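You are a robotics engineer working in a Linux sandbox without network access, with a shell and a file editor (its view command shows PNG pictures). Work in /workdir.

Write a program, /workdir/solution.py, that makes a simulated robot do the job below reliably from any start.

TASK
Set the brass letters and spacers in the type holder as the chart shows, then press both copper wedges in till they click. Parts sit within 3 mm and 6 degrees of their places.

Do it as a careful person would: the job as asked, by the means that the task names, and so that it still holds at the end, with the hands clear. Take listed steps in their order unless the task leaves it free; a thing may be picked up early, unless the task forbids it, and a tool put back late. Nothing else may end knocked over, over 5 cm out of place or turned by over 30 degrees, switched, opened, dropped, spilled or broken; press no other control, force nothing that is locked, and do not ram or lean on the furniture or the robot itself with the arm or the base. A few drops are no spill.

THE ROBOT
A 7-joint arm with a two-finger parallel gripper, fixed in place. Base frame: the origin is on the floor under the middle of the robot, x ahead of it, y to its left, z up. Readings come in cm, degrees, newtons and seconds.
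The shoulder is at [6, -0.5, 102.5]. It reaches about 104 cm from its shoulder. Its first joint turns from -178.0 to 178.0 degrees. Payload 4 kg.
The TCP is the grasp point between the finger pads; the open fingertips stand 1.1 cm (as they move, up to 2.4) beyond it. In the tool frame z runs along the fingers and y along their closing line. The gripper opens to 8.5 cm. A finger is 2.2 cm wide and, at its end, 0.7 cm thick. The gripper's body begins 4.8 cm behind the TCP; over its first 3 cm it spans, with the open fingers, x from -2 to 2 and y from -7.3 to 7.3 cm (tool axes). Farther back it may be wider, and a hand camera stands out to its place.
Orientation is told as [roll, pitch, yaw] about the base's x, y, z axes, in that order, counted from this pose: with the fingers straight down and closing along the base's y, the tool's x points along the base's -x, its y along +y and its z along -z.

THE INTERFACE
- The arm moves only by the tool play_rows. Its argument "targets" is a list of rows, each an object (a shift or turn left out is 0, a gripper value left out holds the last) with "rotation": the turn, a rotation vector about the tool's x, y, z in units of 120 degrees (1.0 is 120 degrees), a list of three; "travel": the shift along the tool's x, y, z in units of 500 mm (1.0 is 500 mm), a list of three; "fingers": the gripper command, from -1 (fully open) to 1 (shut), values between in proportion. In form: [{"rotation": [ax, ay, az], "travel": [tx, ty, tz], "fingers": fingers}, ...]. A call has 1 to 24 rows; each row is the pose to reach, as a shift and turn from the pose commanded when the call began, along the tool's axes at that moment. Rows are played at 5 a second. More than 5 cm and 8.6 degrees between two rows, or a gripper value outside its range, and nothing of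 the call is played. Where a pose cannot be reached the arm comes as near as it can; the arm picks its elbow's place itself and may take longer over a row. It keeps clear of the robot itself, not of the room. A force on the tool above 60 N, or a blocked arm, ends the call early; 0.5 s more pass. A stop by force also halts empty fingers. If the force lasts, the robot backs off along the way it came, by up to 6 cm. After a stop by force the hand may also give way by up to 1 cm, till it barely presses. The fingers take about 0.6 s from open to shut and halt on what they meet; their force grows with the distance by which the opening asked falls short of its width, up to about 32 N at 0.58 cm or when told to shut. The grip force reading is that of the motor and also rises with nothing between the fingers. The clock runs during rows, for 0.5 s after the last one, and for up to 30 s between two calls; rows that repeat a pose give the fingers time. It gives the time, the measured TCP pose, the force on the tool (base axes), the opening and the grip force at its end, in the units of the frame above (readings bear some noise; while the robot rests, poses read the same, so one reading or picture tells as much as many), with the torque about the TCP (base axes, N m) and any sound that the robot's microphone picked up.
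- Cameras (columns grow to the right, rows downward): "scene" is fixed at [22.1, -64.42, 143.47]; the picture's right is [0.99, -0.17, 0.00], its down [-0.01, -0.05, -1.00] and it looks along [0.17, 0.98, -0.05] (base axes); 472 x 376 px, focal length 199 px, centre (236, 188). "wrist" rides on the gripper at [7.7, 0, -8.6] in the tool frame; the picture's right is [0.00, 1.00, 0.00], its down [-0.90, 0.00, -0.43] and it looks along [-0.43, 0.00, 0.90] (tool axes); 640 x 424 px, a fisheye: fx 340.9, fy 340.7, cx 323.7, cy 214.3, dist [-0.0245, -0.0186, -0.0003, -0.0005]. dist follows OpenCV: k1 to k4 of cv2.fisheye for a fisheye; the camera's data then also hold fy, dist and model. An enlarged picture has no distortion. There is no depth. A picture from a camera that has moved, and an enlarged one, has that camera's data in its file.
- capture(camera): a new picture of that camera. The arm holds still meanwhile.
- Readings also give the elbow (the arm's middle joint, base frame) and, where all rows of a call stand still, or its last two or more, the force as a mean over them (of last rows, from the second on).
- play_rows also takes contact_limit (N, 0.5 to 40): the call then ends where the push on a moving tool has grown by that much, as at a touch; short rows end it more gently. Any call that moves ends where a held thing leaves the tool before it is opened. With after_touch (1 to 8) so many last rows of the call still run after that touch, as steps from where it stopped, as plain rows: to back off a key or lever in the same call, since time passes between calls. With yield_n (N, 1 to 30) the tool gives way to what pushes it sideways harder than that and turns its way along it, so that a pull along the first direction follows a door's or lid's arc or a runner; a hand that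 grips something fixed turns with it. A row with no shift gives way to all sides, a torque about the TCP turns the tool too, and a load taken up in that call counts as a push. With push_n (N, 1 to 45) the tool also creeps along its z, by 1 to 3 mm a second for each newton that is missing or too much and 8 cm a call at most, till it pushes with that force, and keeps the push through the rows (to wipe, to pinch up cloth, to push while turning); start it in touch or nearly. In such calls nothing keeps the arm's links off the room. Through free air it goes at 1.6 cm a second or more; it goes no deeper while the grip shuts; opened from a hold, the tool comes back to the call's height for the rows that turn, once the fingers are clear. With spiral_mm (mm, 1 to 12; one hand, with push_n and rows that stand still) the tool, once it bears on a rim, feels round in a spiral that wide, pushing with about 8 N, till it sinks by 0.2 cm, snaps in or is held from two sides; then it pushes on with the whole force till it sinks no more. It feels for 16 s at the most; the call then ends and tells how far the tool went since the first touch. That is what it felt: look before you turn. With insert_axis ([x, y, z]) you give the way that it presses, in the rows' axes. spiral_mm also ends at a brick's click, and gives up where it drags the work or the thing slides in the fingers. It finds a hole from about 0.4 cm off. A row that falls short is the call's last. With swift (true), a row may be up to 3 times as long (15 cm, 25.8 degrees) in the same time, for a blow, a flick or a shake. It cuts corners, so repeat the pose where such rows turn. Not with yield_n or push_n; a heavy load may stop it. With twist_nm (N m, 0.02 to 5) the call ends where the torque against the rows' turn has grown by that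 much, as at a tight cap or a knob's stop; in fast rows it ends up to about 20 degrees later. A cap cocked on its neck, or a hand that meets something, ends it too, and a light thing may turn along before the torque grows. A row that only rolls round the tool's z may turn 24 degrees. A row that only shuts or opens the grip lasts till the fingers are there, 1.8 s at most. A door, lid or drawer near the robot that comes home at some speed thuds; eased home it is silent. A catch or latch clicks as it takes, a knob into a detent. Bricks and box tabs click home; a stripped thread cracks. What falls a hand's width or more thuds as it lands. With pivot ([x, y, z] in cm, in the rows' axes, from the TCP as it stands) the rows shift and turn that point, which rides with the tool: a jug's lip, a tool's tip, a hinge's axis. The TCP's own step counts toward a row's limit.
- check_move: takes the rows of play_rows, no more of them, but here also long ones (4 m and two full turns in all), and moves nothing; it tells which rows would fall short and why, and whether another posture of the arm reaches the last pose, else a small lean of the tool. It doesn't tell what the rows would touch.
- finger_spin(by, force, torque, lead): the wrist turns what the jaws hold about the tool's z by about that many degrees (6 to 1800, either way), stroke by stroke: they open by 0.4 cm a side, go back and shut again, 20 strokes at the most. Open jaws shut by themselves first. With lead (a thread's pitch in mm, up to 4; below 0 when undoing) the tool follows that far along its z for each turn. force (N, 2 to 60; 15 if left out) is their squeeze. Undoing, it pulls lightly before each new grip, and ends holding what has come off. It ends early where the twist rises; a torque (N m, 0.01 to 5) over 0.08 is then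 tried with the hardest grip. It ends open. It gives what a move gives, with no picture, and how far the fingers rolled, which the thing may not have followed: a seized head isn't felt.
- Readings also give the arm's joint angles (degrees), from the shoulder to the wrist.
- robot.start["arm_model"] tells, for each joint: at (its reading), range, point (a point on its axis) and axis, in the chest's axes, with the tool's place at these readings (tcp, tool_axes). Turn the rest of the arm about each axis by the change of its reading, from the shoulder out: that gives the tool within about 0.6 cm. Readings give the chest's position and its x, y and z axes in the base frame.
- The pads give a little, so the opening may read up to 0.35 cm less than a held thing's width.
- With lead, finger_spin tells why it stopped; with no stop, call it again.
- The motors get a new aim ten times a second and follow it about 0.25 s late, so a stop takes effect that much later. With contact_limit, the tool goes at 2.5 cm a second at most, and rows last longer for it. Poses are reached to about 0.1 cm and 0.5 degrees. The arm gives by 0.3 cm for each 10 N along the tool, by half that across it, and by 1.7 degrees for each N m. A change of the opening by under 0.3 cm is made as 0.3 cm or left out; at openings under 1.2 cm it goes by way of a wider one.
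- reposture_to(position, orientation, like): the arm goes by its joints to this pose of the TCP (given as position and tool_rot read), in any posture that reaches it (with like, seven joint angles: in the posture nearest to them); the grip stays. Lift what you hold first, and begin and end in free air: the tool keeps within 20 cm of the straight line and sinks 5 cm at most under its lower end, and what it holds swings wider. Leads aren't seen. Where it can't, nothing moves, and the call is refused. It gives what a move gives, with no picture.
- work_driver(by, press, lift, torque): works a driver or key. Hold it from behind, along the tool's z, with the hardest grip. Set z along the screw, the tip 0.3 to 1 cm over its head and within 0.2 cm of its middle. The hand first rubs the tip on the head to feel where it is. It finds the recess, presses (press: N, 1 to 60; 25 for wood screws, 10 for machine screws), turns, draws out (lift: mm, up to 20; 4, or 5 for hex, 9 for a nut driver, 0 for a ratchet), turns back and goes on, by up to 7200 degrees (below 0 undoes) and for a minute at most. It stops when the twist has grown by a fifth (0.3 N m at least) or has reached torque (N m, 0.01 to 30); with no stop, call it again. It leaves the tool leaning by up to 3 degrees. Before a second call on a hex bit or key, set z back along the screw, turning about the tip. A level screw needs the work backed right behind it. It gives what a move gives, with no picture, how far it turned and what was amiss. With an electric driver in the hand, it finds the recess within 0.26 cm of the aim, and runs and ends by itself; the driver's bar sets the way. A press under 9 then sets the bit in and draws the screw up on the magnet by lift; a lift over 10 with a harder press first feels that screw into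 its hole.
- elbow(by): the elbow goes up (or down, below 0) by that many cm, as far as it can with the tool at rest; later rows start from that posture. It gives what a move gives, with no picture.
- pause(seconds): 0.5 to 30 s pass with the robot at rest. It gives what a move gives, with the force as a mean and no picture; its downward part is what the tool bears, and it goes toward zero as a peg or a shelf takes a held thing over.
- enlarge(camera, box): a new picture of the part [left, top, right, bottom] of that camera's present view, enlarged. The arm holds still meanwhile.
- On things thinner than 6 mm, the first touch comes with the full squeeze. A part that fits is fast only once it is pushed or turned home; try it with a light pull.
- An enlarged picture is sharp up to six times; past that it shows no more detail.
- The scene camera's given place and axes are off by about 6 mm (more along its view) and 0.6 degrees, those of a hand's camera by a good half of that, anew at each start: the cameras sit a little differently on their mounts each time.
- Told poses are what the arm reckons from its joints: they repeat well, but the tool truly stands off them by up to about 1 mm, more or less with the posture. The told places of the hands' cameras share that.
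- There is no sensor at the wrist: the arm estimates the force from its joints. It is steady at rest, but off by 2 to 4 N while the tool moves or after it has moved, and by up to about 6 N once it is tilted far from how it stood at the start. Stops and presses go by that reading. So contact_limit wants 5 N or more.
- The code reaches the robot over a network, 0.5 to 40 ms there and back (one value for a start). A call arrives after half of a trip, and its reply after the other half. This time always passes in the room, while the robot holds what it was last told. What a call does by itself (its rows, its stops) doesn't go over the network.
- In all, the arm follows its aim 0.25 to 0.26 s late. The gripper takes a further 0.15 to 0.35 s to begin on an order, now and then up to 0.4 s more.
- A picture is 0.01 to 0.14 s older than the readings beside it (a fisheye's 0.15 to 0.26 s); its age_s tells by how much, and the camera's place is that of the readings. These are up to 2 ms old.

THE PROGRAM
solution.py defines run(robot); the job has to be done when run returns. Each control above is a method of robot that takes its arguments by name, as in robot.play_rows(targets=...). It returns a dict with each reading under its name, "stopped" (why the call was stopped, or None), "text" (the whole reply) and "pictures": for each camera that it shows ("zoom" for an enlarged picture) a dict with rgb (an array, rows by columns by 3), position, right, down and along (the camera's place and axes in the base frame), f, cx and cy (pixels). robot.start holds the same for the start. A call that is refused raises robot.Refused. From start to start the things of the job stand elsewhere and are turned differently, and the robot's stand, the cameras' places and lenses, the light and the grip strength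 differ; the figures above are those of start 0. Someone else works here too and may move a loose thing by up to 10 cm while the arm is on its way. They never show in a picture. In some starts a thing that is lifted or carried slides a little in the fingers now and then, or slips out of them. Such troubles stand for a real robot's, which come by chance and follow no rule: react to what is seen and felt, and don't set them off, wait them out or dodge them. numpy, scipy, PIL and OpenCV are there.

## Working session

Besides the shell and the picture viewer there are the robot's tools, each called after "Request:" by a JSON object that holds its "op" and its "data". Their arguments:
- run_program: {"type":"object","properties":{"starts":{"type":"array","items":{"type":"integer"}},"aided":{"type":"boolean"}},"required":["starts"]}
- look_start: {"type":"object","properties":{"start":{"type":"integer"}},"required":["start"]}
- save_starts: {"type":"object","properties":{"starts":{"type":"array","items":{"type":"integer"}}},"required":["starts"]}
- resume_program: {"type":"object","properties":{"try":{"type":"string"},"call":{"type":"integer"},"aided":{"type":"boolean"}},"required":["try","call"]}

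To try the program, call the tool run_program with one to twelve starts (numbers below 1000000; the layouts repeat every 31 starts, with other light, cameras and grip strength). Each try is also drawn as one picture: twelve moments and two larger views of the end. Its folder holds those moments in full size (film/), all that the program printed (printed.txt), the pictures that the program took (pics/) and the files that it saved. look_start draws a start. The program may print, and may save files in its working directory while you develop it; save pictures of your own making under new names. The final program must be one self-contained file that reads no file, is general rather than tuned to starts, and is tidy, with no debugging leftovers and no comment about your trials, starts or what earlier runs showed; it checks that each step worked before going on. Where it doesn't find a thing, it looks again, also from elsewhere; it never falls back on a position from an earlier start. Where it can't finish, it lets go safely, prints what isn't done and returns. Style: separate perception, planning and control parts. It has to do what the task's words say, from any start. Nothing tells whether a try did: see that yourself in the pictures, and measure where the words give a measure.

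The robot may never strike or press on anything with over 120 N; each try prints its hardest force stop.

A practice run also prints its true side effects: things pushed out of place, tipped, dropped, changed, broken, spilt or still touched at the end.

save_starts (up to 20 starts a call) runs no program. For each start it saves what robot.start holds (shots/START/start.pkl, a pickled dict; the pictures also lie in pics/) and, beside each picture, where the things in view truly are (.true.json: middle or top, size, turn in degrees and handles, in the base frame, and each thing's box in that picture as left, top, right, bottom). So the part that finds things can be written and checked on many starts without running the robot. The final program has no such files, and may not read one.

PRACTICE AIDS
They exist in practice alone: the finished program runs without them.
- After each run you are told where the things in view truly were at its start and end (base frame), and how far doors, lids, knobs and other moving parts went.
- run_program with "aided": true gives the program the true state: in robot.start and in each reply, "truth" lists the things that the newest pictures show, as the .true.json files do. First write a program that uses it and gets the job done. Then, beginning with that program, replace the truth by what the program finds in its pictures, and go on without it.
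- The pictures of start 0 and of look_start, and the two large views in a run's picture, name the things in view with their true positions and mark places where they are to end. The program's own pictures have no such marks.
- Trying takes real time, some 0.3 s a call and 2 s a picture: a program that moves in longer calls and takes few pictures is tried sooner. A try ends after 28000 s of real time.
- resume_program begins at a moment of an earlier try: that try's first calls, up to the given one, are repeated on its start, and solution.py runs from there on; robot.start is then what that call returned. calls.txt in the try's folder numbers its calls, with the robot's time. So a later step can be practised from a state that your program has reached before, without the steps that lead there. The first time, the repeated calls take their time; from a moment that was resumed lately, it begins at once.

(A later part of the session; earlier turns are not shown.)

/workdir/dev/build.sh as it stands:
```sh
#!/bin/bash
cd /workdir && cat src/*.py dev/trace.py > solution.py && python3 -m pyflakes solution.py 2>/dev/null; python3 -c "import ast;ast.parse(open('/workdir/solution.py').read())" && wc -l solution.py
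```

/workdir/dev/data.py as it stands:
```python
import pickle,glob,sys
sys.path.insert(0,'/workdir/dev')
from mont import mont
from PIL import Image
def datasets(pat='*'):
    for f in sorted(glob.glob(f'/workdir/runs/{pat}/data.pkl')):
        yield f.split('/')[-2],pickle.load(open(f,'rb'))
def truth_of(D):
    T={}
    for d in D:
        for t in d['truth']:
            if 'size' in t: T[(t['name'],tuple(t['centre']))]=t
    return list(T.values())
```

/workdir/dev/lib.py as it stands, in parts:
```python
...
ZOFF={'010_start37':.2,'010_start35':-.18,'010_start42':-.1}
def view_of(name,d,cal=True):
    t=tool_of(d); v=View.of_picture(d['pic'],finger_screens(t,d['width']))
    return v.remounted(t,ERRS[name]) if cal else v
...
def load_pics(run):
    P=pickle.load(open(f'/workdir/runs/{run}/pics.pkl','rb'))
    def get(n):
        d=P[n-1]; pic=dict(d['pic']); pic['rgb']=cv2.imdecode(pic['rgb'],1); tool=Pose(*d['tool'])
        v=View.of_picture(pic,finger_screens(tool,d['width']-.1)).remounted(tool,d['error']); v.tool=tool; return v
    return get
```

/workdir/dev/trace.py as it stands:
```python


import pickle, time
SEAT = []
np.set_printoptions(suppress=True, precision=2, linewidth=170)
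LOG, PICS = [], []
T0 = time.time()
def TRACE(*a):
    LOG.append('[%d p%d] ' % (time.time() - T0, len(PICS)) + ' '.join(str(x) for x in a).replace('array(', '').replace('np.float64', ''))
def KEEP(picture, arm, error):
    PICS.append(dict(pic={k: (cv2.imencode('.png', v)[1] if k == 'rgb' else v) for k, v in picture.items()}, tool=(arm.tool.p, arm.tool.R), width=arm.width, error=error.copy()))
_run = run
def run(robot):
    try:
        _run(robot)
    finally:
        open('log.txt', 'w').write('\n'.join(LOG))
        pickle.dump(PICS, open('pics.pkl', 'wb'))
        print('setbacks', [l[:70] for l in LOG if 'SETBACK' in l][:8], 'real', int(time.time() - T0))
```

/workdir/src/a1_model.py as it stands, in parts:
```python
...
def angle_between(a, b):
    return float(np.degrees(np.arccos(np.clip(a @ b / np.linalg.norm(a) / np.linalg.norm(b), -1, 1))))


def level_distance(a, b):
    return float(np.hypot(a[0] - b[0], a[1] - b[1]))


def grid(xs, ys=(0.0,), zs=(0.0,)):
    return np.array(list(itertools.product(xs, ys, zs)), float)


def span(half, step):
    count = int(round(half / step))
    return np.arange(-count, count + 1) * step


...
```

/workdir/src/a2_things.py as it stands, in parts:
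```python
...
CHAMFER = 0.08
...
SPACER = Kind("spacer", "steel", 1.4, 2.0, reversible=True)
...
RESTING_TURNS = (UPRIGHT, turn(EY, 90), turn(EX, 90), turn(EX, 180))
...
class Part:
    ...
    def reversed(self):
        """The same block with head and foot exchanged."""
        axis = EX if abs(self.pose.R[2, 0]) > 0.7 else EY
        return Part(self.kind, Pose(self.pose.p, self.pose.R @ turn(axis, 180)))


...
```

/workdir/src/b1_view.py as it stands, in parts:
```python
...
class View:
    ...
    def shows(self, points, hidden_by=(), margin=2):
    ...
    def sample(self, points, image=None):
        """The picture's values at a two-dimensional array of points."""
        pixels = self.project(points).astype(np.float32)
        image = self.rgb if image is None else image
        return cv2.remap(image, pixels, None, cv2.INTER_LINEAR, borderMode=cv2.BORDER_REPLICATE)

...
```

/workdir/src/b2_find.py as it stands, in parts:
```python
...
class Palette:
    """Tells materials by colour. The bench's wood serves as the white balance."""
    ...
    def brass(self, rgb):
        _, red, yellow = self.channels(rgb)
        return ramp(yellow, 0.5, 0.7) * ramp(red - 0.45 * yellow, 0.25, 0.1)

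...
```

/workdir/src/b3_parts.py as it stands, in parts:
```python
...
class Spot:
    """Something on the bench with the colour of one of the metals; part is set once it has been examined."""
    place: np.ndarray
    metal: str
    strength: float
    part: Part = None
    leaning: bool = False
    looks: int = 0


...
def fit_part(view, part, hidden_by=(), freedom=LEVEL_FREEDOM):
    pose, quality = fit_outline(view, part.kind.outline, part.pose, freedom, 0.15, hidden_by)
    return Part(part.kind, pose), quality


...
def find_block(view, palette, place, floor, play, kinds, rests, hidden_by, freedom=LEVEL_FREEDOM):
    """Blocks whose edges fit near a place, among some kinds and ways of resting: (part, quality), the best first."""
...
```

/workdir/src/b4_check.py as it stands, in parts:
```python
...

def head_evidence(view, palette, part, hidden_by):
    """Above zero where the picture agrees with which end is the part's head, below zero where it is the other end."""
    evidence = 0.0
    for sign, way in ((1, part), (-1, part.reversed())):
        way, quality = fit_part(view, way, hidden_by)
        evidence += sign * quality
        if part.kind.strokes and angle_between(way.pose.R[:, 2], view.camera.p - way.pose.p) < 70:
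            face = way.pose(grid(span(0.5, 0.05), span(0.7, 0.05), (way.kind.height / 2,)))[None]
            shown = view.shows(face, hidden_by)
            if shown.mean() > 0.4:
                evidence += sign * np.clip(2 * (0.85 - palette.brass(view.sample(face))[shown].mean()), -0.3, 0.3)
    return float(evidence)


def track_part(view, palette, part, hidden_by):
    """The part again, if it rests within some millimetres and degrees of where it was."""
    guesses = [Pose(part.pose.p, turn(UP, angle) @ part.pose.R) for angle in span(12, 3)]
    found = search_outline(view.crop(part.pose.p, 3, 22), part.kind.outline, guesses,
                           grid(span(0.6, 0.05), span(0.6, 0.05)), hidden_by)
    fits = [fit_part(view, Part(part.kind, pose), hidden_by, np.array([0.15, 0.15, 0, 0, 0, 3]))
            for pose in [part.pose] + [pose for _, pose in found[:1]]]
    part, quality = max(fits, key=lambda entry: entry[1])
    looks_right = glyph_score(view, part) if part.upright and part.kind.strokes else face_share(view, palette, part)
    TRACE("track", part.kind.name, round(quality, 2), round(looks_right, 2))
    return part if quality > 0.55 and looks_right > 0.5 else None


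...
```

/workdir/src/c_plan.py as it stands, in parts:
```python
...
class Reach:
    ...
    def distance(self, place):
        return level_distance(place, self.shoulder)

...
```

```bash
cd /workdir && cat src/d_control.py; cat dev/lib.py; cat tmp/t.py
```

```text
# ======================================================================================
# Control
# ======================================================================================


class Setback(Exception):
    """A step didn't work out; the job can recover and try again."""


class Dropped(Setback):
    """The held part has left the fingers."""


class Arm:
    """The arm and its gripper. load is the held part in the tool's frame."""
    MOST_ROWS, ROW_SHIFT, ROW_TURN = 24, 4.2, 7.8

    def __init__(self, robot):
        self.robot, self.opening, self.load, self.clicks = robot, FULL_OPENING, None, 0
        self.note(robot.start)

    def note(self, reply):
        R = Rotation.from_euler("xyz", reply["tool_rot"], degrees=True).as_matrix() @ FINGERS_DOWN
        self.tool, self.width = Pose(np.array(reply["position"], float), R), reply["width"]
        self.joints = np.array(reply["joint angles"], float)
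        self.clicks += any(line.startswith("heard") and ("snap" in line or "click" in line) for line in reply["text"].split("\n"))
        for line in reply["text"].split("\n"):
            if line.startswith(("heard", "out of", "stopped")) and "as much as was asked" not in line:
                TRACE("   >", reply["time"], line[:150])

    def play(self, poses, **limits):
        """Goes through the poses, a row for each. Tells whether it got to the end."""
        for first in range(0, len(poses), self.MOST_ROWS):
            rows = []
            for pose in poses[first:first + self.MOST_ROWS]:
                step = self.tool.inverse() @ pose
                rows.append({"travel": (step.p / 50).tolist(), "fingers": 1 - 2 * self.opening / FULL_OPENING,
                             "rotation": (Rotation.from_matrix(step.R).as_rotvec(degrees=True) / 120).tolist()})
            reply = self.robot.play_rows(targets=rows, **limits)
            self.note(reply)
            if self.load and self.width < 0.9:
                self.load = None
                raise Dropped("a part slipped out of the fingers")
            if reply["stopped"] or "out of reach" in reply["text"]:
                return False
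        return True

    def follow(self, poses, step=ROW_SHIFT, rest=0, **limits):
        """Goes straight from pose to pose in rows no longer than step, and rests for some rows at the end."""
        rows = []
        for start, end in zip([self.tool, *poses], poses):
            shift, spin = end.p - start.p, Rotation.from_matrix(end.R @ start.R.T).as_rotvec()
            count = int(np.ceil(max(np.linalg.norm(shift) / step, np.degrees(np.linalg.norm(spin)) / self.ROW_TURN, 1)))
            rows += [start.nudged(np.concatenate([shift, spin]) * (k + 1) / count) for k in range(count)]
        return self.play(rows + rows[-1:] * rest, **limits)

    def feel(self, goal, step, force=8):
        """Goes toward a pose, but stops at a touch. Gives the distance that is left."""
        self.follow([goal], step, contact_limit=force)
        return float(np.linalg.norm(goal.p - self.tool.p))

    def settle(self, goal, within=0.03):
        """Takes up what the arm lacks of a pose near by."""
        for _ in range(4):
            if np.linalg.norm(goal.p - self.tool.p) < within and np.abs(goal.R - self.tool.R).max() < 0.007:
                return
            self.follow([goal], 1.0, rest=1)

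    def rise(self, by):
        self.follow([self.tool.shifted(UP * by)], 1.2)

    def open_to(self, opening):
        self.opening, self.load = opening, None
        for _ in range(3):
            self.play([self.tool] * 4)
            if abs(self.width - opening) < 0.45:
                return

    def grip(self, load):
        """Shuts the fingers. Tells whether they have closed on something as wide as the load."""
        self.opening = 0.0
        self.play([self.tool] * 5)
        self.load = load if self.width > 0.9 else None
        return abs(self.width - grip_width(load)) < 0.3

    @property
    def gap(self):
        """How far the pads stand apart, or soon will."""
        return round(grip_width(self.load), 1) if self.load else self.opening

    def push(self, force):
        self.play([self.tool] * 6, push_n=force)

    def reposture(self, goal, like):
        angles = Rotation.from_matrix(goal.R @ FINGERS_DOWN).as_euler("xyz", degrees=True)
        self.note(self.robot.reposture_to(position=goal.p.tolist(), orientation=angles.tolist(), like=like.tolist()))


class WristCamera:
    """Takes pictures and gives them as views, with the error of the camera's mount taken out."""
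    SHARPEST = 6

    def __init__(self, robot, arm):
        self.robot, self.arm, self.error = robot, arm, np.zeros(6)
        self.lens = View.of_picture(robot.start["pictures"]["wrist"])
        self.mount = arm.tool.inverse() @ self.lens.camera

    def view_of(self, picture):
        screens = finger_screens(self.arm.tool, self.arm.width - 0.1)
        KEEP(picture, self.arm, self.error)
        return View.of_picture(picture, screens).remounted(self.arm.tool, self.error)

    def wide(self):
        return self.view_of(self.robot.capture(camera="wrist")["pictures"]["wrist"])

    def close_up(self, point, half):
        """An enlarged picture of what lies within so many cm of a point."""
        lens = View(self.lens.rgb, self.arm.tool @ self.mount, self.lens.f, self.lens.centre, self.lens.dist)
        size = np.array(lens.rgb.shape[1::-1])
        reach = int(np.clip(half * lens.scale(point), size[0] / self.SHARPEST / 2, size[1] / 2))
        middle = np.clip(np.round(lens.project(point)).astype(int), reach, size - reach)
        box = [*(middle - reach).tolist(), *(middle + reach).tolist()]
        return self.view_of(self.robot.enlarge(camera="wrist", box=box)["pictures"]["zoom"])


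class Pilot:
    """Takes the arm through free air on planned paths."""

    def __init__(self, arm, planner):
        self.arm, self.planner = arm, planner

    def clear(self):
        """Raises the hand over all that stands on the bench."""
        height = self.planner.hover(self.arm.tool, self.arm.gap, self.arm.load).p[2] - self.arm.tool.p[2]
        if height > 0.3:
            self.arm.rise(height)

    def travel(self, goal):
        """Goes to a pose in free air. Tells whether there was a way."""
        arm = self.arm
        self.clear()
        path = self.planner.path(arm.tool, arm.joints[6], goal, max(arm.gap, round(arm.width, 1)), arm.load)
        if path is None:
            TRACE("no path", arm.tool.p, np.round(tool_angles(arm.tool)), goal.p, np.round(tool_angles(goal)))
            return False
        if not arm.follow(path, rest=1):
            raise Setback("the arm was stopped on its way")
        return True

    def go(self, goal):
        if not self.travel(goal):
            raise Setback("there is no clear way for the arm")

    def look_at(self, target, distance, yaws, tilts):
        """Brings the camera to see a point from so far, at the first of some yaws and tilts that can be reached."""
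        viewpoints = self.planner.viewpoints(target, distance, yaws, tilts, self.arm.gap, self.arm.load)
        return any(self.travel(tool) for tool in itertools.islice(viewpoints, 3))

    def restore_posture(self):
        """Brings the joints back to the planner's kind of posture, if they have strayed from it."""
        arm, reach = self.arm, self.planner.reach
        strayed = np.abs(arm.joints - reach.joints(arm.tool)[0])
        if strayed[2] < 50 and strayed[4:].max() < 70 and reach.allows(arm.tool, 1.0):
            return
        TRACE("reposture", arm.joints, reach.joints(arm.tool)[0])
        arm.rise(max(0.0, self.planner.bench.floor + 16 - arm.tool.p[2]))
        home = lookout(reach, reach.facing(self.planner.bench.holder.p) + 180, 0)
        arm.reposture(home, reach.joints(home)[0])
import sys,glob,pickle; sys.path.insert(0,'/workdir/dev')
from data import *
import numpy as np; np.set_printoptions(suppress=True,precision=3,linewidth=160)
exec(''.join(open(f).read() for f in sorted(glob.glob('/workdir/src/*.py'))+['/workdir/dev/trace.py']))
R0=np.diag([-1.,1,-1])
def tool_of(d): return Pose(np.array(d['position']),Rotation.from_euler('xyz',d['tool_rot'],degrees=True).as_matrix()@R0)
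ERRS=pickle.load(open('/workdir/tmp/errs_free.pkl','rb'))
ZOFF={'010_start37':.2,'010_start35':-.18,'010_start42':-.1}
def view_of(name,d,cal=True):
    t=tool_of(d); v=View.of_picture(d['pic'],finger_screens(t,d['width']))
    return v.remounted(t,ERRS[name]) if cal else v
def true_holder(D):
    h=[t for t in truth_of(D) if t['name']=='type holder'][0]
    H=Pose.level(h['centre'],h['yaw']); return Pose(H([-4.25,0,1]),H.R)
def save(ims,cols,f='/workdir/tmp/m.png'): Image.fromarray(mont([np.clip(i,0,255).astype(np.uint8) for i in ims],cols)).save(f)
def draw(img,view,outline,pose,col=(0,255,0),hidden=()):
    m,px,sp,n=edge_pieces(view,outline,pose,hidden)
    for p,s in zip(px,sp): cv2.line(img,tuple(((p-s*.6)*16).astype(int)),tuple(((p+s*.6)*16).astype(int)),col,1,cv2.LINE_AA,4)
def load_pics(run):
    P=pickle.load(open(f'/workdir/runs/{run}/pics.pkl','rb'))
    def get(n):
        d=P[n-1]; pic=dict(d['pic']); pic['rgb']=cv2.imdecode(pic['rgb'],1); tool=Pose(*d['tool'])
        v=View.of_picture(pic,finger_screens(tool,d['width']-.1)).remounted(tool,d['error']); v.tool=tool; return v
    return get
exec(open('/workdir/dev/lib.py').read())
def flat_shortfall(view,part):
    up=int(np.argmax(np.abs(part.pose.R[2]))); out=[]
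    for axis in range(3):
        if axis==up: continue
        other=3-axis-up; steps=span(0.25,0.01)
        for side in(-1,1):
            pts=np.zeros((21,len(steps),3)); pts[...,up]=part.kind.half[up]*np.sign(part.pose.R[2,up])
            pts[...,other]=np.linspace(-.6,.6,21)[:,None]*part.kind.half[other]; pts[...,axis]=side*(part.kind.half[axis]+steps)
            prof=np.log(view.sample(part.pose(pts)).mean(0)+4)
            slope=np.linalg.norm(prof[2:]-prof[:-2],axis=1)
            on=np.flatnonzero(slope>0.035)
            out.append((-steps[on[0]+1] if len(on) else np.nan, steps[on[-1]+1]-steps[on[0]+1] if len(on) else np.nan))
    return np.array(out)
g=load_pics('017_start6'); pal=Palette(g(1))
for n,pl,fl in [(26,(21.94,36.89),0),(27,(21.94,36.89),0),(28,(21.94,36.89),0),(38,(28.98,30.93),0),(51,(58.18,21.18),.5),(58,(57.74,8.01),.5),(138,(16.95,53.19),.5),(132,(16.71,53.29),.5),(133,(16.71,53.29),.5),(134,(16.71,53.29),.5),(135,(16.71,53.29),.5)]:
    v=g(n); p,q=find_block(v,pal,np.array(pl),88.59+fl,.5,[SPACER],RESTING_TURNS[:3],[])[0]
    o=flat_shortfall(v,p); print(n,p.pose.R[2].round(1),o[:,0],o[:,0].mean().round(3),o[:,1])
for name,D in datasets():
    pal=Palette(view_of(name,[d for d in D if d['tag']=='survey'][2])); r=[]
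    for d in D:
        if d['tag'][0]=='near' and d['tag'][1]=='spacer':
            c=np.array(d['tag'][2]); t=[t for t in truth_of(D) if tuple(t['centre'])==tuple(c)][0]; v=view_of(name,d)
            p,q=find_block(v,pal,c,t['foot_top_z'][0]+ZOFF.get(name,0),.5,[SPACER],RESTING_TURNS[:3],[])[0]
            o=flat_shortfall(v,p); r.append((t['tilt'],o[:,0].mean().round(3),o[:,0] if t['tilt'] or o[:,0].mean()>.07 else '',o[:,1] if t['tilt'] else ''))
    print(name,*r)
```

```bash
cd /workdir && sed -n 1,290p src/e_job.py
```

```text
# ======================================================================================
# The job
# ======================================================================================


def lookout(reach, azimuth, tilt=45):
    """A high pose near the robot from which the wrist camera looks out in one direction."""
    return tool_pose(reach.shoulder + turn(UP, azimuth) @ (42, 0, 13.5), azimuth - 180, tilt)


def find_workplace(robot, arm, camera, reach):
    """Looks round for the chart and the holder. Gives the bench as known so far and its colours."""
    for azimuth in (50, 35, 65, 10, 90, -20, 120, -50, -80):
        tool = lookout(reach, azimuth)
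        try:
            arm.reposture(tool, reach.joints(tool)[0])
        except robot.Refused:
            continue
        view = camera.wide()
        palette = Palette(view)
        chart = find_chart(view, palette)
        holder = chart and find_holder(view, palette, chart(EY * CHART_SHEET[1])[2] + HOLDER_HEIGHT, 2.0)
        if holder:
            return Bench(holder, chart), palette
    raise Setback("the holder and its chart were not found")


class Scout:
    """Moves the camera about and keeps the knowledge of the bench up to date."""
    NEAR, FAR = 20.0, 38.0

    def __init__(self, pilot, camera, palette):
        self.pilot, self.camera, self.palette = pilot, camera, palette
        self.arm, self.bench, self.reach = pilot.arm, pilot.planner.bench, pilot.planner.reach

    def yaws(self, place, first=0):
        """Yaws for looking at a place, beginning so far from the arm's easiest one."""
        return [self.reach.facing(place) + first + offset for offset in (0, 25, -25, 50, -50, 80, -80)]

    def free_view(self):
        if not self.arm.load:
            self.pilot.clear()
            self.arm.opening = FULL_OPENING

    def calibrate(self):
        """Finds the camera's mount error from views all round the holder. Gives those views, as the camera tells them."""
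        bench, shots = self.bench, []
        self.camera.error = np.zeros(6)
        facing = self.reach.facing(bench.holder.p)
        for offset, tilt, aside in ((0, 40, 0), (130, 0, 0), (65, 0, 0), (0, 0, 11), (0, 0, -11), (-65, 0, 0), (-130, 0, 0)):
            target = bench.holder.p + turn(UP, facing) @ (-0.4 * abs(aside), aside, 0)
            if self.pilot.look_at(target, 23, [facing + offset + extra for extra in (0, 15, -15)], (tilt, 0.7 * tilt)):
                shots.append((self.camera.close_up(bench.holder.p, 11), self.arm.tool))
        self.adopt_calibration(shots, False)
        return shots

    def adopt_calibration(self, shots, height_known):
        result = calibrate_mount(shots, self.bench.holder, height_known)
        if result is None:
            raise Setback("the camera could not be calibrated on the holder")
        self.camera.error, self.bench.holder = result
        TRACE("cal", self.camera.error[:3], np.degrees(self.camera.error[3:]), self.bench.holder.p, round(self.bench.holder.yaw, 1))

    def locate_holder(self):
        """Looks for the holder afresh."""
        self.free_view()
        for first in (0, 40, -40):
            last = self.bench.holder.p
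            if self.pilot.look_at(last, self.FAR, self.yaws(last, first), (30, 38, 20)):
                if holder := find_holder(self.camera.wide(), self.palette, last[2], 0.01):
                    self.bench.holder = Pose.level((*holder.p[:2], last[2]), holder.yaw)
                    return
        raise Setback("the holder was not found")

    def refit_holder(self, view, hidden_by):
        """Corrects the holder's pose from a close view. Tells whether it is still about where it was."""
        holder, quality = fit_holder(view, self.bench.holder, 0.6, 3, hidden_by, rise=0.0)
        TRACE("holder", round(quality, 2), self.bench.holder.local(holder.p), round(holder.yaw - self.bench.holder.yaw, 1))
        if quality > 0.5:
            self.bench.holder = holder
        return quality > 0.5

    def read_chart(self):
        """The rows that the chart asks for."""
        bench = self.bench
        self.free_view()
        for distance, first in ((36, 0), (31, 20), (31, -20), (42, 0), (27, 0)):
            yaws = [bench.chart.yaw - 90 + first + offset for offset in (0, 12, -12)]
            if not self.pilot.look_at(bench.chart.p, distance, yaws, (50, 44, 38, 30)):
                continue
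            chart = find_chart(self.camera.wide(), self.palette) or bench.chart
            view = self.camera.close_up(chart.p, 15)
            chart, quality = fit_chart(view, fit_chart(view, chart)[0])
            if quality > 0.5 and (rows := read_chart(view, chart, self.palette)):
                bench.chart = chart
                return rows
        raise Setback("the chart could not be read")

    def spots_in(self, view, place, half):
        bench = self.bench
        hidden_by = [bench.chart_box(), holder_boxes(bench.holder)[1].grown(0.4), *(box.grown(0.5) for box in bench.known_boxes())]
        frame = Pose.level((*place[:2], bench.floor), bench.chart.yaw)
        return find_spots(view, self.palette, frame, half, hidden_by, holder_boxes(bench.holder)[0])

    def survey(self, shift=(0, 0)):
        """Looks over the whole work area for trays and parts."""
        bench, views = self.bench, []
        self.free_view()
        for across in (30, 15, 0, -15, -30, -45):
            target = bench.frame((across + shift[0], shift[1] - 14, 0))
            if self.pilot.look_at(target, self.FAR, self.yaws(target)[:3], (38, 30, 45, 22)):
                views.append(self.camera.wide())
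                bench.add_spots(self.spots_in(views[-1], target, (24, 22)))
        if views:
            middle = Pose.level(bench.frame((*WORK_AREA.mean(axis=0), 0)), bench.chart.yaw)
            bench.trays = find_trays(views, self.palette, middle, np.ptp(WORK_AREA, axis=0) / 2, bench.floor) or bench.trays

    def look_around(self, place, first=0):
        """Looks for parts that have come to lie near a place."""
        self.free_view()
        target = np.array([*place[:2], self.bench.floor])
        if self.pilot.look_at(target, 30, self.yaws(target, first), (30, 38, 15, 45)):
            self.bench.add_spots(self.spots_in(self.camera.wide(), target, (17, 17)))

    def examine(self, spot):
        """Finds out from near by what a spot is and how it rests. A spot that is gone is forgotten."""
        bench = self.bench
        spot.part, spot.leaning = None, False
        self.free_view()
        for first in (0, 70, -70)[spot.looks % 3:][:2]:
            spot.looks += 1
            if not self.pilot.look_at(spot.place, self.NEAR, self.yaws(spot.place, first), (0, 48, 12, 38)):
                continue
            seen = self.spots_in(self.camera.wide(), spot.place, (10, 10))
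            same = min(seen, key=lambda other: level_distance(other.place, spot.place), default=None)
            if same is None or level_distance(same.place, spot.place) > 2.4:
                TRACE("gone", spot.metal, bench.frame.local(spot.place), round(spot.strength, 2))
                bench.spots.remove(spot)
                return
            spot.place, spot.metal = same.place, same.metal
            bench.add_spots([other for other in seen if other.strength > 0.35])
            if self.identify(spot):
                return

    def identify(self, spot):
        bench, eye = self.bench, self.arm.tool(CAMERA_PLACE)
        view = self.camera.close_up(spot.place, 3.3)
        hidden_by = bench.known_boxes(spot)
        fits = []
        for method, leaning, handicap in ((identify_part, False, 0.0), (identify_leaning_part, True, 0.08)):
            for floor in bench.floors(spot.place, 1.2):
                place = spot.place + (eye - spot.place) * (floor - bench.floor) / (eye[2] - spot.place[2])
                screens = hidden_by + (holder_boxes(bench.holder) if floor < bench.holder.p[2] - 0.5 else [])
                part, quality = method(view, self.palette, place, spot.metal, floor, screens)
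                if part and floor in bench.floors(part.pose.p, 0.4 + leaning) and all(box.distance(part.pose.p) > 0.3 for box in hidden_by):
                    fits.append((quality - handicap, part, leaning))
            quality, part, leaning = max(fits, key=lambda entry: entry[0], default=(0.0, None, False))
            if quality > 0.74:
                break
        TRACE("exam", spot.metal, round(spot.strength, 2), bench.frame.local(spot.place), part and (part.kind.name, part.pose.p, round(part.pose.R[2, 2], 1), round(level_heading(part.pose))), round(quality, 2), leaning)
        if quality < (0.66 if spot.looks < 2 else 0.55):
            return False
        spot.part, spot.leaning, spot.place = part, leaning, np.array([*part.pose.p[:2], spot.place[2]])
        if not leaning and not (part.upright and part.kind.strokes):
            self.tell_head_from_foot(spot, view)
        return True

    def tell_head_from_foot(self, spot, view):
        part, hidden_by = spot.part, self.bench.known_boxes(spot)
        evidence = head_evidence(view, self.palette, part, hidden_by)
        along = heading(part.pose.R[:, 2 if part.lying else 0])
        facing = self.reach.facing(part.pose.p)
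        TRACE("  head", round(evidence, 2))
        for yaw in sorted(along + np.array([0, 90, 180, 270]), key=lambda yaw: abs(wrap(yaw - facing)) + 90 * ((yaw - along) % 180 > 1))[:3]:
            if abs(evidence) > (0.2 if part.lying else 0.05):
                break
            if self.pilot.look_at(part.pose.p, self.NEAR - 2, [yaw], (-12, 0, 60, 50)):
                evidence += head_evidence(self.camera.close_up(part.pose.p, 2.5), self.palette, part, hidden_by)
                TRACE("  head", round(evidence, 2))
        spot.part = part if evidence > 0 else part.reversed()

    def examine_new(self, least, near=None, within=np.inf):
        """Examines all spots of some strength that have not been looked at, the nearest first."""
        for _ in range(40):
            waiting = [spot for spot in self.bench.spots if not spot.looks and spot.strength > least
                       and (near is None or level_distance(spot.place, near) < within)]
            if not waiting:
                return
            self.examine(min(waiting, key=lambda spot: level_distance(spot.place, self.arm.tool.p)))

    def check_holder(self):
        """Looks whether each part that was set sits in its channel; those that don't count as loose again."""
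        bench = self.bench
        self.free_view()
        unseen = list(bench.seated)
        for attempt, lean in enumerate((0, 12, -12)):
            facing = self.reach.facing(bench.holder.p)
            across = min((bench.holder.yaw + 90, bench.holder.yaw - 90), key=lambda yaw: abs(wrap(yaw - facing)))
            if not self.pilot.look_at(bench.holder.p, self.NEAR, [across + lean], (0, 50) if attempt < 2 else (50, -8, 0)):
                continue
            view = self.camera.close_up(bench.holder.p, 8.2)
            if not self.refit_holder(view, bench.known_boxes()):
                self.locate_holder()
                continue
            for slot in list(unseen):
                hidden_by = [box.grown(-0.1) for box in bench.seated_boxes(slot)]
                x = find_seated(view, self.palette, bench.holder, slot, bench.seated[slot], 0.65, hidden_by)
                if x is not None:
                    bench.seated[slot] = x
                    unseen.remove(slot)
            TRACE("seat", " | ".join(SEAT[-7:])); SEAT.clear()
            if not unseen:
                return
        for slot in list(bench.seated):
            if any(slot.y == other.y and slot.x >= other.x for other in unseen):
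                place = slot.part_at(bench.holder, bench.seated.pop(slot)).pose.p
                bench.spots.append(Spot(np.array([*place[:2], bench.floor + SPOT_HEIGHT]), slot.kind.metal, 1.0))
        raise Setback("a part doesn't sit in its channel")


class Handler:
    """What the hand does with the parts. Each step checks its outcome and raises a Setback if that is amiss."""
    RELEASE = 3.0

    def __init__(self, scout):
        self.scout, self.pilot, self.arm, self.camera = scout, scout.pilot, scout.arm, scout.camera
        self.planner, self.bench = scout.pilot.planner, scout.bench

    def fingertips_at(self, point, yaws):
        """Brings the shut fingers over a point of the holder. Gives the tool's pose with their tips on that point."""
        tools = [tool_pose(point + UP * tip_length(0), yaw) for yaw in yaws]
        tool = min(tools, key=lambda tool: abs(self.planner.reach.joints(tool)[0][6]))
        self.pilot.clear()
        self.arm.opening = 0.0
        self.pilot.go(self.planner.hover(tool, 0.0))
        self.arm.settle(self.planner.hover(tool, 0.0), 0.08)
        return tool

    def feel_holder_height(self):
        """Corrects the holder's height by a light touch between its channels. Tells whether it was felt."""
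        holder = self.bench.holder
        tool = self.fingertips_at(holder.p, (holder.yaw, holder.yaw + 180))
        self.arm.feel(tool.shifted(UP * 0.6), 0.4)
        self.arm.feel(tool.shifted(UP * -0.6), 0.1, 6)
        self.arm.push(8)
        offset = self.arm.tool.p[2] - tool.p[2]
        TRACE("touch", round(offset, 2))
        self.pilot.clear()
        if abs(offset) < 0.4:
            self.bench.holder = holder.shifted(UP * offset)
        return abs(offset) < 0.4

    def pick(self, spot, move, trusting):
        """Takes a part up after a last look at it. When trusting, it doesn't matter if that look is unclear."""
        arm = self.arm
        self.pilot.clear()
        arm.opening = move.opening
        self.pilot.go(self.planner.hover(move.tool, move.opening))
        view = self.camera.close_up(spot.part.pose.p, 2.8)
        part = track_part(view, self.scout.palette, spot.part, self.bench.known_boxes(spot)) or (spot.part if trusting else None)
        if part is None or level_distance(part.pose.p, spot.part.pose.p) > 0.5:
            spot.part, spot.looks = None, 0
            raise Setback("a part is no longer where it was")
        tool = part.pose @ spot.part.pose.inverse() @ move.tool
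        arm.settle(self.planner.hover(tool, move.opening), 0.12)
        if arm.feel(tool, 0.4) > 0.35:
            spot.part, spot.looks = None, 0
            raise Setback("the fingers met something on the way down to a part")
        arm.settle(tool, 0.06)
        if not arm.grip(move.load):
            TRACE("width", arm.width)
            arm.open_to(move.opening)
            spot.part, spot.looks = None, 0
            raise Setback("the fingers didn't close on the part")
        self.bench.spots.remove(spot)
        self.pilot.clear()

    def look_at_load(self):
        """Corrects how the part sits in the fingers. Tells whether it was made out."""
        arm = self.arm
        expected = Part(arm.load.kind, arm.tool @ arm.load.pose)
        view = self.camera.close_up(expected.pose.p, 2.8)
        view.screens = view.screens[:2]
        part = fit_held(view, arm.tool, expected)
        if part:
            arm.load = Part(part.kind, arm.tool.inverse() @ part.pose)
        return part is not None
```

```bash
cd /workdir && sed -n 290,580p src/e_job.py
```

```text
    def put_down(self, goal):
        """Leaves the held part at a goal on the bench. Gives its new spot."""
        arm = self.arm
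        tool = goal.pose @ arm.load.pose.inverse()
        self.pilot.go(self.planner.hover(tool, arm.gap, arm.load))
        if arm.feel(tool.shifted(UP * 0.5), 0.35) > 0.6:
            raise Setback("something is in the way where a part was to be put down")
        left = arm.feel(tool.shifted(UP * -0.25), 0.08, 6)
        TRACE("down", round(left, 2))
        return self.let_go()

    def let_go(self):
        arm = self.arm
        spot = Spot(np.array([*arm.tool(arm.load.pose.p)[:2], self.bench.floor + SPOT_HEIGHT]), arm.load.kind.metal, 1.0)
        arm.open_to(round(arm.gap + 1.1, 1))
        self.pilot.clear()
        self.bench.spots.append(spot)
        return spot

    def put_aside(self):
        """Gets rid of the held part at a free place, as upright as it can be put."""
        arm, planner = self.arm, self.planner
        self.pilot.clear()
        self.look_at_load()
        for place in planner.free_places(arm.tool.p):
            for tilt, _ in sorted(planner.resting_tilts(arm.load), key=lambda entry: -entry[1]):
                if goal := next(planner.placements(arm.load, tilt, [place], self.bench.obstacles()), None):
                    try:
                        return self.put_down(goal)
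                    except Dropped:
                        raise
                    except Setback:
                        self.pilot.clear()
                        self.pilot.restore_posture()
                        break
        arm.feel(Pose(np.array([*arm.tool.p[:2], self.bench.floor]), arm.tool.R), 0.2)
        return self.let_go()

    def over_slot(self, slot, x, lift, aside=0.0):
        """The tool's pose that holds the load so far over its seat."""
        pose = slot.part_at(self.bench.holder, x, lift).pose
        return pose.shifted(pose.R[:, 1] * aside) @ self.arm.load.pose.inverse()

    def line_up(self, slot, x):
        """Brings the held part over its channel, and measures the holder and the grip from there."""
        arm, planned = self.arm, self.arm.load
        for _ in range(2):
            self.pilot.go(self.over_slot(slot, x, self.planner.ENTRY_LIFT))
            held = Part(arm.load.kind, arm.tool @ arm.load.pose)
            view = self.camera.close_up(self.bench.holder((x, slot.y / 2, 0)), 7.5)
            if self.scout.refit_holder(view, [held.box.grown(0.2), *self.bench.known_boxes()]):
                break
            self.scout.locate_holder()
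        else:
            raise Setback("the holder was not made out from above")
        self.look_at_load()
        slid = planned.pose.local(arm.load.pose.p)
        if angle_between(planned.pose.R[:, 2], arm.load.pose.R[:, 2]) > 10 or not (-0.55 < slid[2] < 0.45 and abs(slid[0]) < 0.5):
            raise Setback("a part has slid too far in the fingers")

    def set_in(self, slot):
        """Lets the held part down into its channel and slides it against the row."""
        arm, x = self.arm, self.planner.entry(slot)
        self.line_up(slot, x)
        arm.settle(self.over_slot(slot, x, self.planner.ENTRY_LIFT), 0.06)
        tries = [(0, 0), (0, 0.1), (0, -0.1), (0, 0.2), (0, -0.2)]
        if slot.kind is WEDGE:
            tries[1:1] = [(0.15, 0), (-0.15, 0)]
        for ahead, aside in tries:
            ready = self.over_slot(slot, x + ahead, CHANNEL_DEPTH + 0.35, aside)
            if arm.feel(ready, 0.25) > 0.3:
                arm.follow([self.over_slot(slot, x, self.planner.ENTRY_LIFT)], 0.6)
                continue
            arm.settle(ready)
            left = arm.feel(self.over_slot(slot, x + ahead, 0.06, aside), 0.1)
            TRACE("in", slot.kind.name, ahead, aside, "left", round(left, 2))
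            if left < 0.55:
                break
            arm.rise(0.4)
        else:
            raise Setback("a part doesn't go into its channel")
        if slot.kind is not WEDGE:
            if left > 0.15:
                arm.rise(0.15)
            along = self.bench.holder.R[:, 0]
            left = arm.feel(arm.tool.shifted(along * (slot.x - 0.15 - x)), 0.1)
            TRACE("slide", round(left, 2))
        self.bench.seated[slot] = float(self.bench.holder.local(arm.tool(arm.load.pose.p))[0])
        arm.open_to(self.RELEASE)
        self.pilot.clear()

    def close_up_row(self, slot):
        """Pushes a row together with the shut fingertips, by the slot's part, which is its last one."""
        holder, face = self.bench.holder, slot.kind.width / 2 + PAD_HALF_WIDTH
        start = self.bench.seated[slot] + face + 0.35
        tool = self.fingertips_at(holder((start, slot.y, 0.25)), (holder.yaw, holder.yaw + 180))
        if self.arm.feel(tool, 0.3) < 0.35:
            self.arm.feel(tool.shifted(holder.R[:, 0] * (slot.x + face - 0.15 - start)), 0.1)
            self.arm.follow([self.arm.tool.shifted(holder.R[:, 0] * 0.4)])
            self.bench.seated[slot] = slot.x
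        self.pilot.clear()

    def press(self, slot):
        """Presses a wedge down with the shut fingertips, harder and harder till it clicks. Tells whether it did."""
        arm, holder, clicks = self.arm, self.bench.holder, self.arm.clicks
        head = holder((self.bench.seated[slot] + 0.4, slot.y, WEDGE.height - CHANNEL_DEPTH))
        tool = self.fingertips_at(head, (holder.yaw, holder.yaw + 180))
        arm.feel(tool.shifted(UP * -0.3), 0.1, 6)
        for force in (14, 22, 30, 38, 45):
            if arm.clicks > clicks:
                break
            arm.push(force)
            TRACE("press", force, arm.clicks, round(arm.tool.p[2] - tool.p[2], 2))
        self.pilot.clear()
        return arm.clicks > clicks


class Job:
    ROUNDS, SETBACKS = 16, 9
    GAP_ALLOWED = 0.18

    def __init__(self, robot):
        self.robot, self.arm, self.reach = robot, Arm(robot), Reach(robot.start)
        self.camera = WristCamera(robot, self.arm)
        self.rows, self.clicked, self.scout = [], set(), None

    def prepare(self):
        """Finds the workplace, calibrates the camera there, reads the chart and takes stock of the parts."""
        self.bench, palette = find_workplace(self.robot, self.arm, self.camera, self.reach)
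        self.planner = Planner(self.reach, self.bench)
        self.pilot = Pilot(self.arm, self.planner)
        self.scout = Scout(self.pilot, self.camera, palette)
        self.handler = Handler(self.scout)
        shots = self.scout.calibrate()
        if self.handler.feel_holder_height():
            self.scout.adopt_calibration(shots, True)
        rows = self.scout.read_chart()
        TRACE("chart", [[slot.kind.name[0] for slot in row] for row in rows])
        self.scout.survey()
        TRACE("trays", [(self.bench.frame.local(tray.p), round(tray.yaw)) for tray in self.bench.trays])
        TRACE("spots", " ".join("%s%.2f(%.0f,%.0f)" % (s.metal[0], s.strength, *self.bench.frame.local(s.place)[:2]) for s in self.bench.spots))
        self.scout.examine_new(0.35)
        self.rows = rows

    def candidates(self, kind, guessing):
        """Spots that hold a part of this kind, the handiest first. A letter that doesn't stand can only be guessed."""
        def fits(spot):
            if spot.part.kind.metal != kind.metal:
                return False
            return guessing if kind.strokes and (spot.leaning or not spot.part.upright) else spot.part.kind is kind

        return sorted((spot for spot in self.bench.spots if spot.part and fits(spot)),
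                      key=lambda spot: (round(abs(spot.part.kind.width - kind.width), 1), not spot.part.upright,
                                        self.reach.distance(spot.place)))

    def search(self, stage, near):
        """Looks for lost parts, farther afield with each stage."""
        if stage < 2:
            self.scout.look_around(near, 60 * stage)
        else:
            self.bench.spots[:] = [spot for spot in self.bench.spots if spot.part]
            self.scout.survey(((0, 0), (7, -7), (-7, 7))[(stage - 2) % 3])
        self.scout.examine_new(0.35)

    def choose(self, slot):
        """A part for a slot and the next move with it. What lies loose on the holder goes first."""
        for stage in range(5):
            for least in (0.35, 0.0):
                self.scout.examine_new(least)
                body = holder_boxes(self.bench.holder)[0]
                wanted = self.candidates(slot.kind, guessing=False) or self.candidates(slot.kind, guessing=True)
                astray = [spot for spot in self.bench.spots if spot.part and body.distance(spot.part.pose.p - UP) < 0.5]
                for spot in sorted(astray, key=lambda spot: -self.bench.holder.local(spot.place)[0]) + wanted:
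                    self.scout.examine_new(0.0, spot.place, 6)
                    if move := self.planner.next_move(spot, slot if spot in wanted else None):
                        return spot, move
                    TRACE("no move", spot.part.kind.name, spot.part.pose.p)
            self.search(stage, self.last_place)
        return None, None

    def recover(self, setback):
        """After a setback: raises the hand, gets rid of what it holds, and notes where a part may have got to."""
        TRACE("SETBACK", setback)
        self.last_place = self.arm.tool.p
        try:
            self.pilot.clear()
            self.pilot.restore_posture()
            if self.arm.load:
                self.handler.put_aside()
            elif isinstance(setback, Dropped):
                self.scout.look_around(self.last_place)
        except (Setback, self.robot.Refused) as again:
            TRACE("SETBACK again", again)
            self.last_place = self.arm.tool.p

    def advance(self, slot, setbacks):
        """Makes one move toward filling a slot. Tells whether there was one to make."""
        if self.arm.load:
            self.handler.put_aside()
        self.pilot.restore_posture()
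        before = [other for other in self.bench.seated if other.y == slot.y]
        if slot.kind is WEDGE and self.bench.seated[before[-1]] > before[-1].x + self.GAP_ALLOWED:
            self.handler.close_up_row(before[-1])
            self.scout.check_holder()
        spot, move = self.choose(slot)
        if move is None:
            return False
        TRACE("move", slot.kind.name, spot.part.pose.p, "open", move.opening, np.round(tool_angles(move.tool)),
              move.goal and (move.goal.pose.p, np.round(tool_angles(move.tool_for(move.goal)))))
        self.last_place = spot.place
        self.handler.pick(spot, move, trusting=setbacks >= 2 and setbacks % 2 == 0)
        if move.goal:
            self.last_place = self.handler.put_down(move.goal).place
        else:
            self.last_place = self.bench.holder.p
            self.handler.set_in(slot)
            self.scout.check_holder()
        return True

    def fill(self, slots):
        """Fills some slots in their order. Tells whether all of them are filled."""
        rounds, setbacks, self.last_place = {}, {}, self.bench.holder.p
        while slot := next((slot for slot in slots if slot not in self.bench.seated), None):
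            rounds[slot] = rounds.get(slot, 0) + 1
            if rounds[slot] > self.ROUNDS or setbacks.get(slot, 0) >= self.SETBACKS:
                return False
            try:
                if not self.advance(slot, setbacks.get(slot, 0)):
                    return False
            except (Setback, self.robot.Refused) as setback:
                setbacks[slot] = setbacks.get(slot, 0) + 1
                self.recover(setback)
        return True

    def lock(self, row):
        """Sets a row's wedge and presses it till it clicks."""
        for _ in range(3):
            clicks = self.arm.clicks
            if row[-1] in self.clicked or not self.fill(row):
                return
            try:
                if self.arm.clicks > clicks or self.handler.press(row[-1]):
                    self.clicked.add(row[-1])
                self.scout.check_holder()
            except (Setback, self.robot.Refused) as setback:
                self.recover(setback)

    def do(self):
        for attempt in range(3):
            try:
                self.prepare()
                break
            except (Setback, self.robot.Refused) as setback:
                print("Preparation failed:", setback)
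                self.arm.rise(8)
        if self.rows and all([self.fill(row[:-1]) for row in self.rows]):
            for row in self.rows:
                self.lock(row)

    def finish(self):
        """Lets go of anything held, clears the hand away and tells what is done."""
        try:
            if self.arm.load:
                self.handler.put_aside()
            if self.scout:
                self.scout.free_view()
                self.arm.rise(max(0.0, self.bench.floor + 14 - self.arm.tool.p[2]))
        except (Setback, self.robot.Refused) as setback:
            print("While clearing the hand away:", setback)
        undone = [] if self.rows else ["nothing is set"]
        for number, row in enumerate(self.rows, 1):
            for slot in row:
                if slot not in self.bench.seated:
                    undone.append(f"{slot.kind.name} of row {number} is not set")
                elif abs(self.bench.seated[slot] - slot.x) > 0.3:
                    undone.append(f"{slot.kind.name} of row {number} is off its place")
            if row[-1] not in self.clicked:
                undone.append(f"the wedge of row {number} has not clicked")
        print("Not done: " + "; ".join(undone) if undone else "Both rows are set and both wedges have clicked.")


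def run(robot):
    job = Job(robot)
    try:
        job.do()
    finally:
        job.finish()
```

```bash
cd /workdir && python3 - <<'EOF'
import re
p='src/b4_check.py'
s=open(p).read()
old=s[s.index('def head_evidence'):s.index('def track_part')]
new='''def flat_margin(view, part, up, axis, side):
    """How far inside one of its edges the flat of the part's upper face ends; the foot's chamfer makes it end early."""
    half, along, steps = part.kind.half, 3 - up - axis, span(0.25, 0.01)
    points = np.zeros((21, len(steps), 3))
    points[..., up] = half[up] * np.sign(part.pose.R[2, up])
    points[..., along] = np.linspace(-0.6, 0.6, 21)[:, None] * half[along]
    points[..., axis] = side * (half[axis] + steps)
    profile = np.log(view.sample(part.pose(points)).mean(axis=0) + 4)
    changing = np.flatnonzero(np.linalg.norm(profile[2:] - profile[:-2], axis=1) > 0.035)
    return -steps[changing[0] + 1] if len(changing) and changing[0] > 3 else None


def chamfer_evidence(view, part):
    """Above zero where the chamfer shows at the part's foot as posed, below zero where it shows at its head."""
    up = int(np.argmax(np.abs(part.pose.R[2])))
    if part.lying:
        foot, head = (flat_margin(view, part, up, 2, side) for side in (-1, 1))
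        return 0.0 if foot is None or head is None else 4 * (foot - head)
    margins = [flat_margin(view, part, up, axis, side) for axis in (0, 1) for side in (-1, 1)]
    margins = [margin for margin in margins if margin is not None]
    return 2 * sum(CHAMFER - margin for margin in margins) * np.sign(part.pose.R[2, 2])


def head_evidence(view, palette, part, hidden_by):
    """Above zero where the picture agrees with which end is the part's head, below zero where it is the other end."""
    evidence = 0.0
    for sign, way in ((1, part), (-1, part.reversed())):
        way, quality = fit_part(view, way, hidden_by)
        evidence += sign * quality
        if part.kind is SPACER:
            evidence += sign * chamfer_evidence(view, way) / 2
        if part.kind.strokes and angle_between(way.pose.R[:, 2], view.camera.p - way.pose.p) < 70:
            face = way.pose(grid(span(0.5, 0.05), span(0.7, 0.05), (way.kind.height / 2,)))[None]
            shown = view.shows(face, hidden_by)
            if shown.mean() > 0.4:
                evidence += sign * np.clip(2 * (0.85 - palette.brass(view.sample(face))[shown].mean()), -0.3, 0.3)
    return float(evidence)


'''
s=s.replace(old,new)
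open(p,'w').write(s)
EOF
cat > tmp/t.py <<'EOF'
exec(open('/workdir/dev/lib.py').read())
g=load_pics('017_start6'); pal=Palette(g(1))
for n,pl,fl in [(26,(21.94,36.89),0),(27,(21.94,36.89),0),(28,(21.94,36.89),0),(38,(28.98,30.93),0),(51,(58.18,21.18),.5),(58,(57.74,8.01),.5),(138,(16.95,53.19),.5),(132,(16.71,53.29),.5),(133,(16.71,53.29),.5),(134,(16.71,53.29),.5),(135,(16.71,53.29),.5)]:
    v=g(n); p,q=find_block(v,pal,np.array(pl),88.59+fl,.5,[SPACER],RESTING_TURNS,[])[0]
    e=head_evidence(v,pal,p,[]); pp=p if e>0 else p.reversed()
    print(n,pp.pose.R[:,2].round(1),round(abs(e),2),round(q,2))
for name,D in datasets():
    pal=Palette(view_of(name,[d for d in D if d['tag']=='survey'][2])); r=[]
    for d in D:
        if d['tag'][0]=='near' and d['tag'][1]=='spacer':
            c=np.array(d['tag'][2]); t=[t for t in truth_of(D) if tuple(t['centre'])==tuple(c)][0]; v=view_of(name,d)
            p,q=find_block(v,pal,c,t['foot_top_z'][0]+ZOFF.get(name,0),.5,[SPACER],RESTING_TURNS,[])[0]
            e=head_evidence(v,pal,p,[]); pp=p if e>0 else p.reversed()
            r.append((t['tilt'],pp.pose.R[2,2].round(0),round(abs(e),2)))
    print(name,*r)
EOF
python3 tmp/t.py | sed 's/np.float64//g'
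```

```text
26 [-0.  0.  1.] 0.26 0.84
27 [-0.  0.  1.] 0.34 0.88
28 [-0. -0.  1.] 0.22 0.87
38 [-0.  0.  1.] 0.32 0.83
51 [ 0. -0.  1.] 0.3 0.92
58 [-0.  0.  1.] 0.27 0.89
138 [-0.  0.  1.] 0.25 0.93
132 [ 1.  -0.2  0. ] 0.32 0.92
133 [ 1.  -0.2  0. ] 0.18 0.92
134 [ 1.  -0.2 -0. ] 0.04 0.89
135 [ 1.  -0.2  0. ] 0.34 0.88
009_start33 (0, (1.0), 0.33) (0, (1.0), 0.29) (0, (1.0), 0.31) (0, (1.0), 0.27)
009_start34 (0, (1.0), 0.25) (0, (1.0), 0.24) (0, (1.0), 0.24)
009_start36 (0, (1.0), 0.27) (0, (1.0), 0.27)
009_start38 (0, (1.0), 0.33) (0, (1.0), 0.19) (0, (1.0), 0.29)
010_start31 (90, (0.0), 0.27) (0, (1.0), 0.25)
010_start32
010_start35 (0, (1.0), 0.28)
010_start37 (0, (1.0), 0.29) (0, (1.0), 0.4) (0, (1.0), 0.37)
010_start39 (0, (1.0), 0.26) (0, (1.0), 0.22)
010_start40 (0, (1.0), 0.34) (0, (1.0), 0.33) (0, (1.0), 0.31) (0, (1.0), 0.3)
010_start41
010_start42 (0, (1.0), 0.3) (0, (1.0), 0.29)
```

```bash
cd /workdir && python3 - <<'EOF'
p='src/e_job.py'
s=open(p).read()
s=s.replace("if abs(evidence) > (0.2 if part.lying else 0.05):","if abs(evidence) > (0.2 if part.lying else 0.1):")
s=s.replace("if quality < (0.66 if spot.looks < 2 else 0.55):","if quality < (0.7 if spot.looks < 2 else 0.62 if spot.metal == \"steel\" else 0.55):")
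s=s.replace("spot.part, spot.leaning, spot.place = part, leaning, np.array([*part.pose.p[:2], spot.place[2]])",
 "spot.part, spot.leaning, spot.doubtful = part, leaning, quality < 0.7\n        spot.place = np.array([*part.pose.p[:2], spot.place[2]])")
s=s.replace("""key=lambda spot: (round(abs(spot.part.kind.width - kind.width), 1), not spot.part.upright,
                                        self.reach.distance(spot.place)))""","""key=lambda spot: (round(abs(spot.part.kind.width - kind.width), 1), spot.doubtful,
                                        not spot.part.upright, level_distance(spot.place, self.last_place)))""")
open(p,'w').write(s)
p='src/b3_parts.py'
s=open(p).read()
s=s.replace("    leaning: bool = False\n","    leaning: bool = False\n    doubtful: bool = False\n")
open(p,'w').write(s)
EOF
dev/build.sh; nproc; free -g | head -2
```

```text
2154 solution.py
2
               total        used        free      shared  buff/cache   available
Mem:               3           0           3           0           0           3
```

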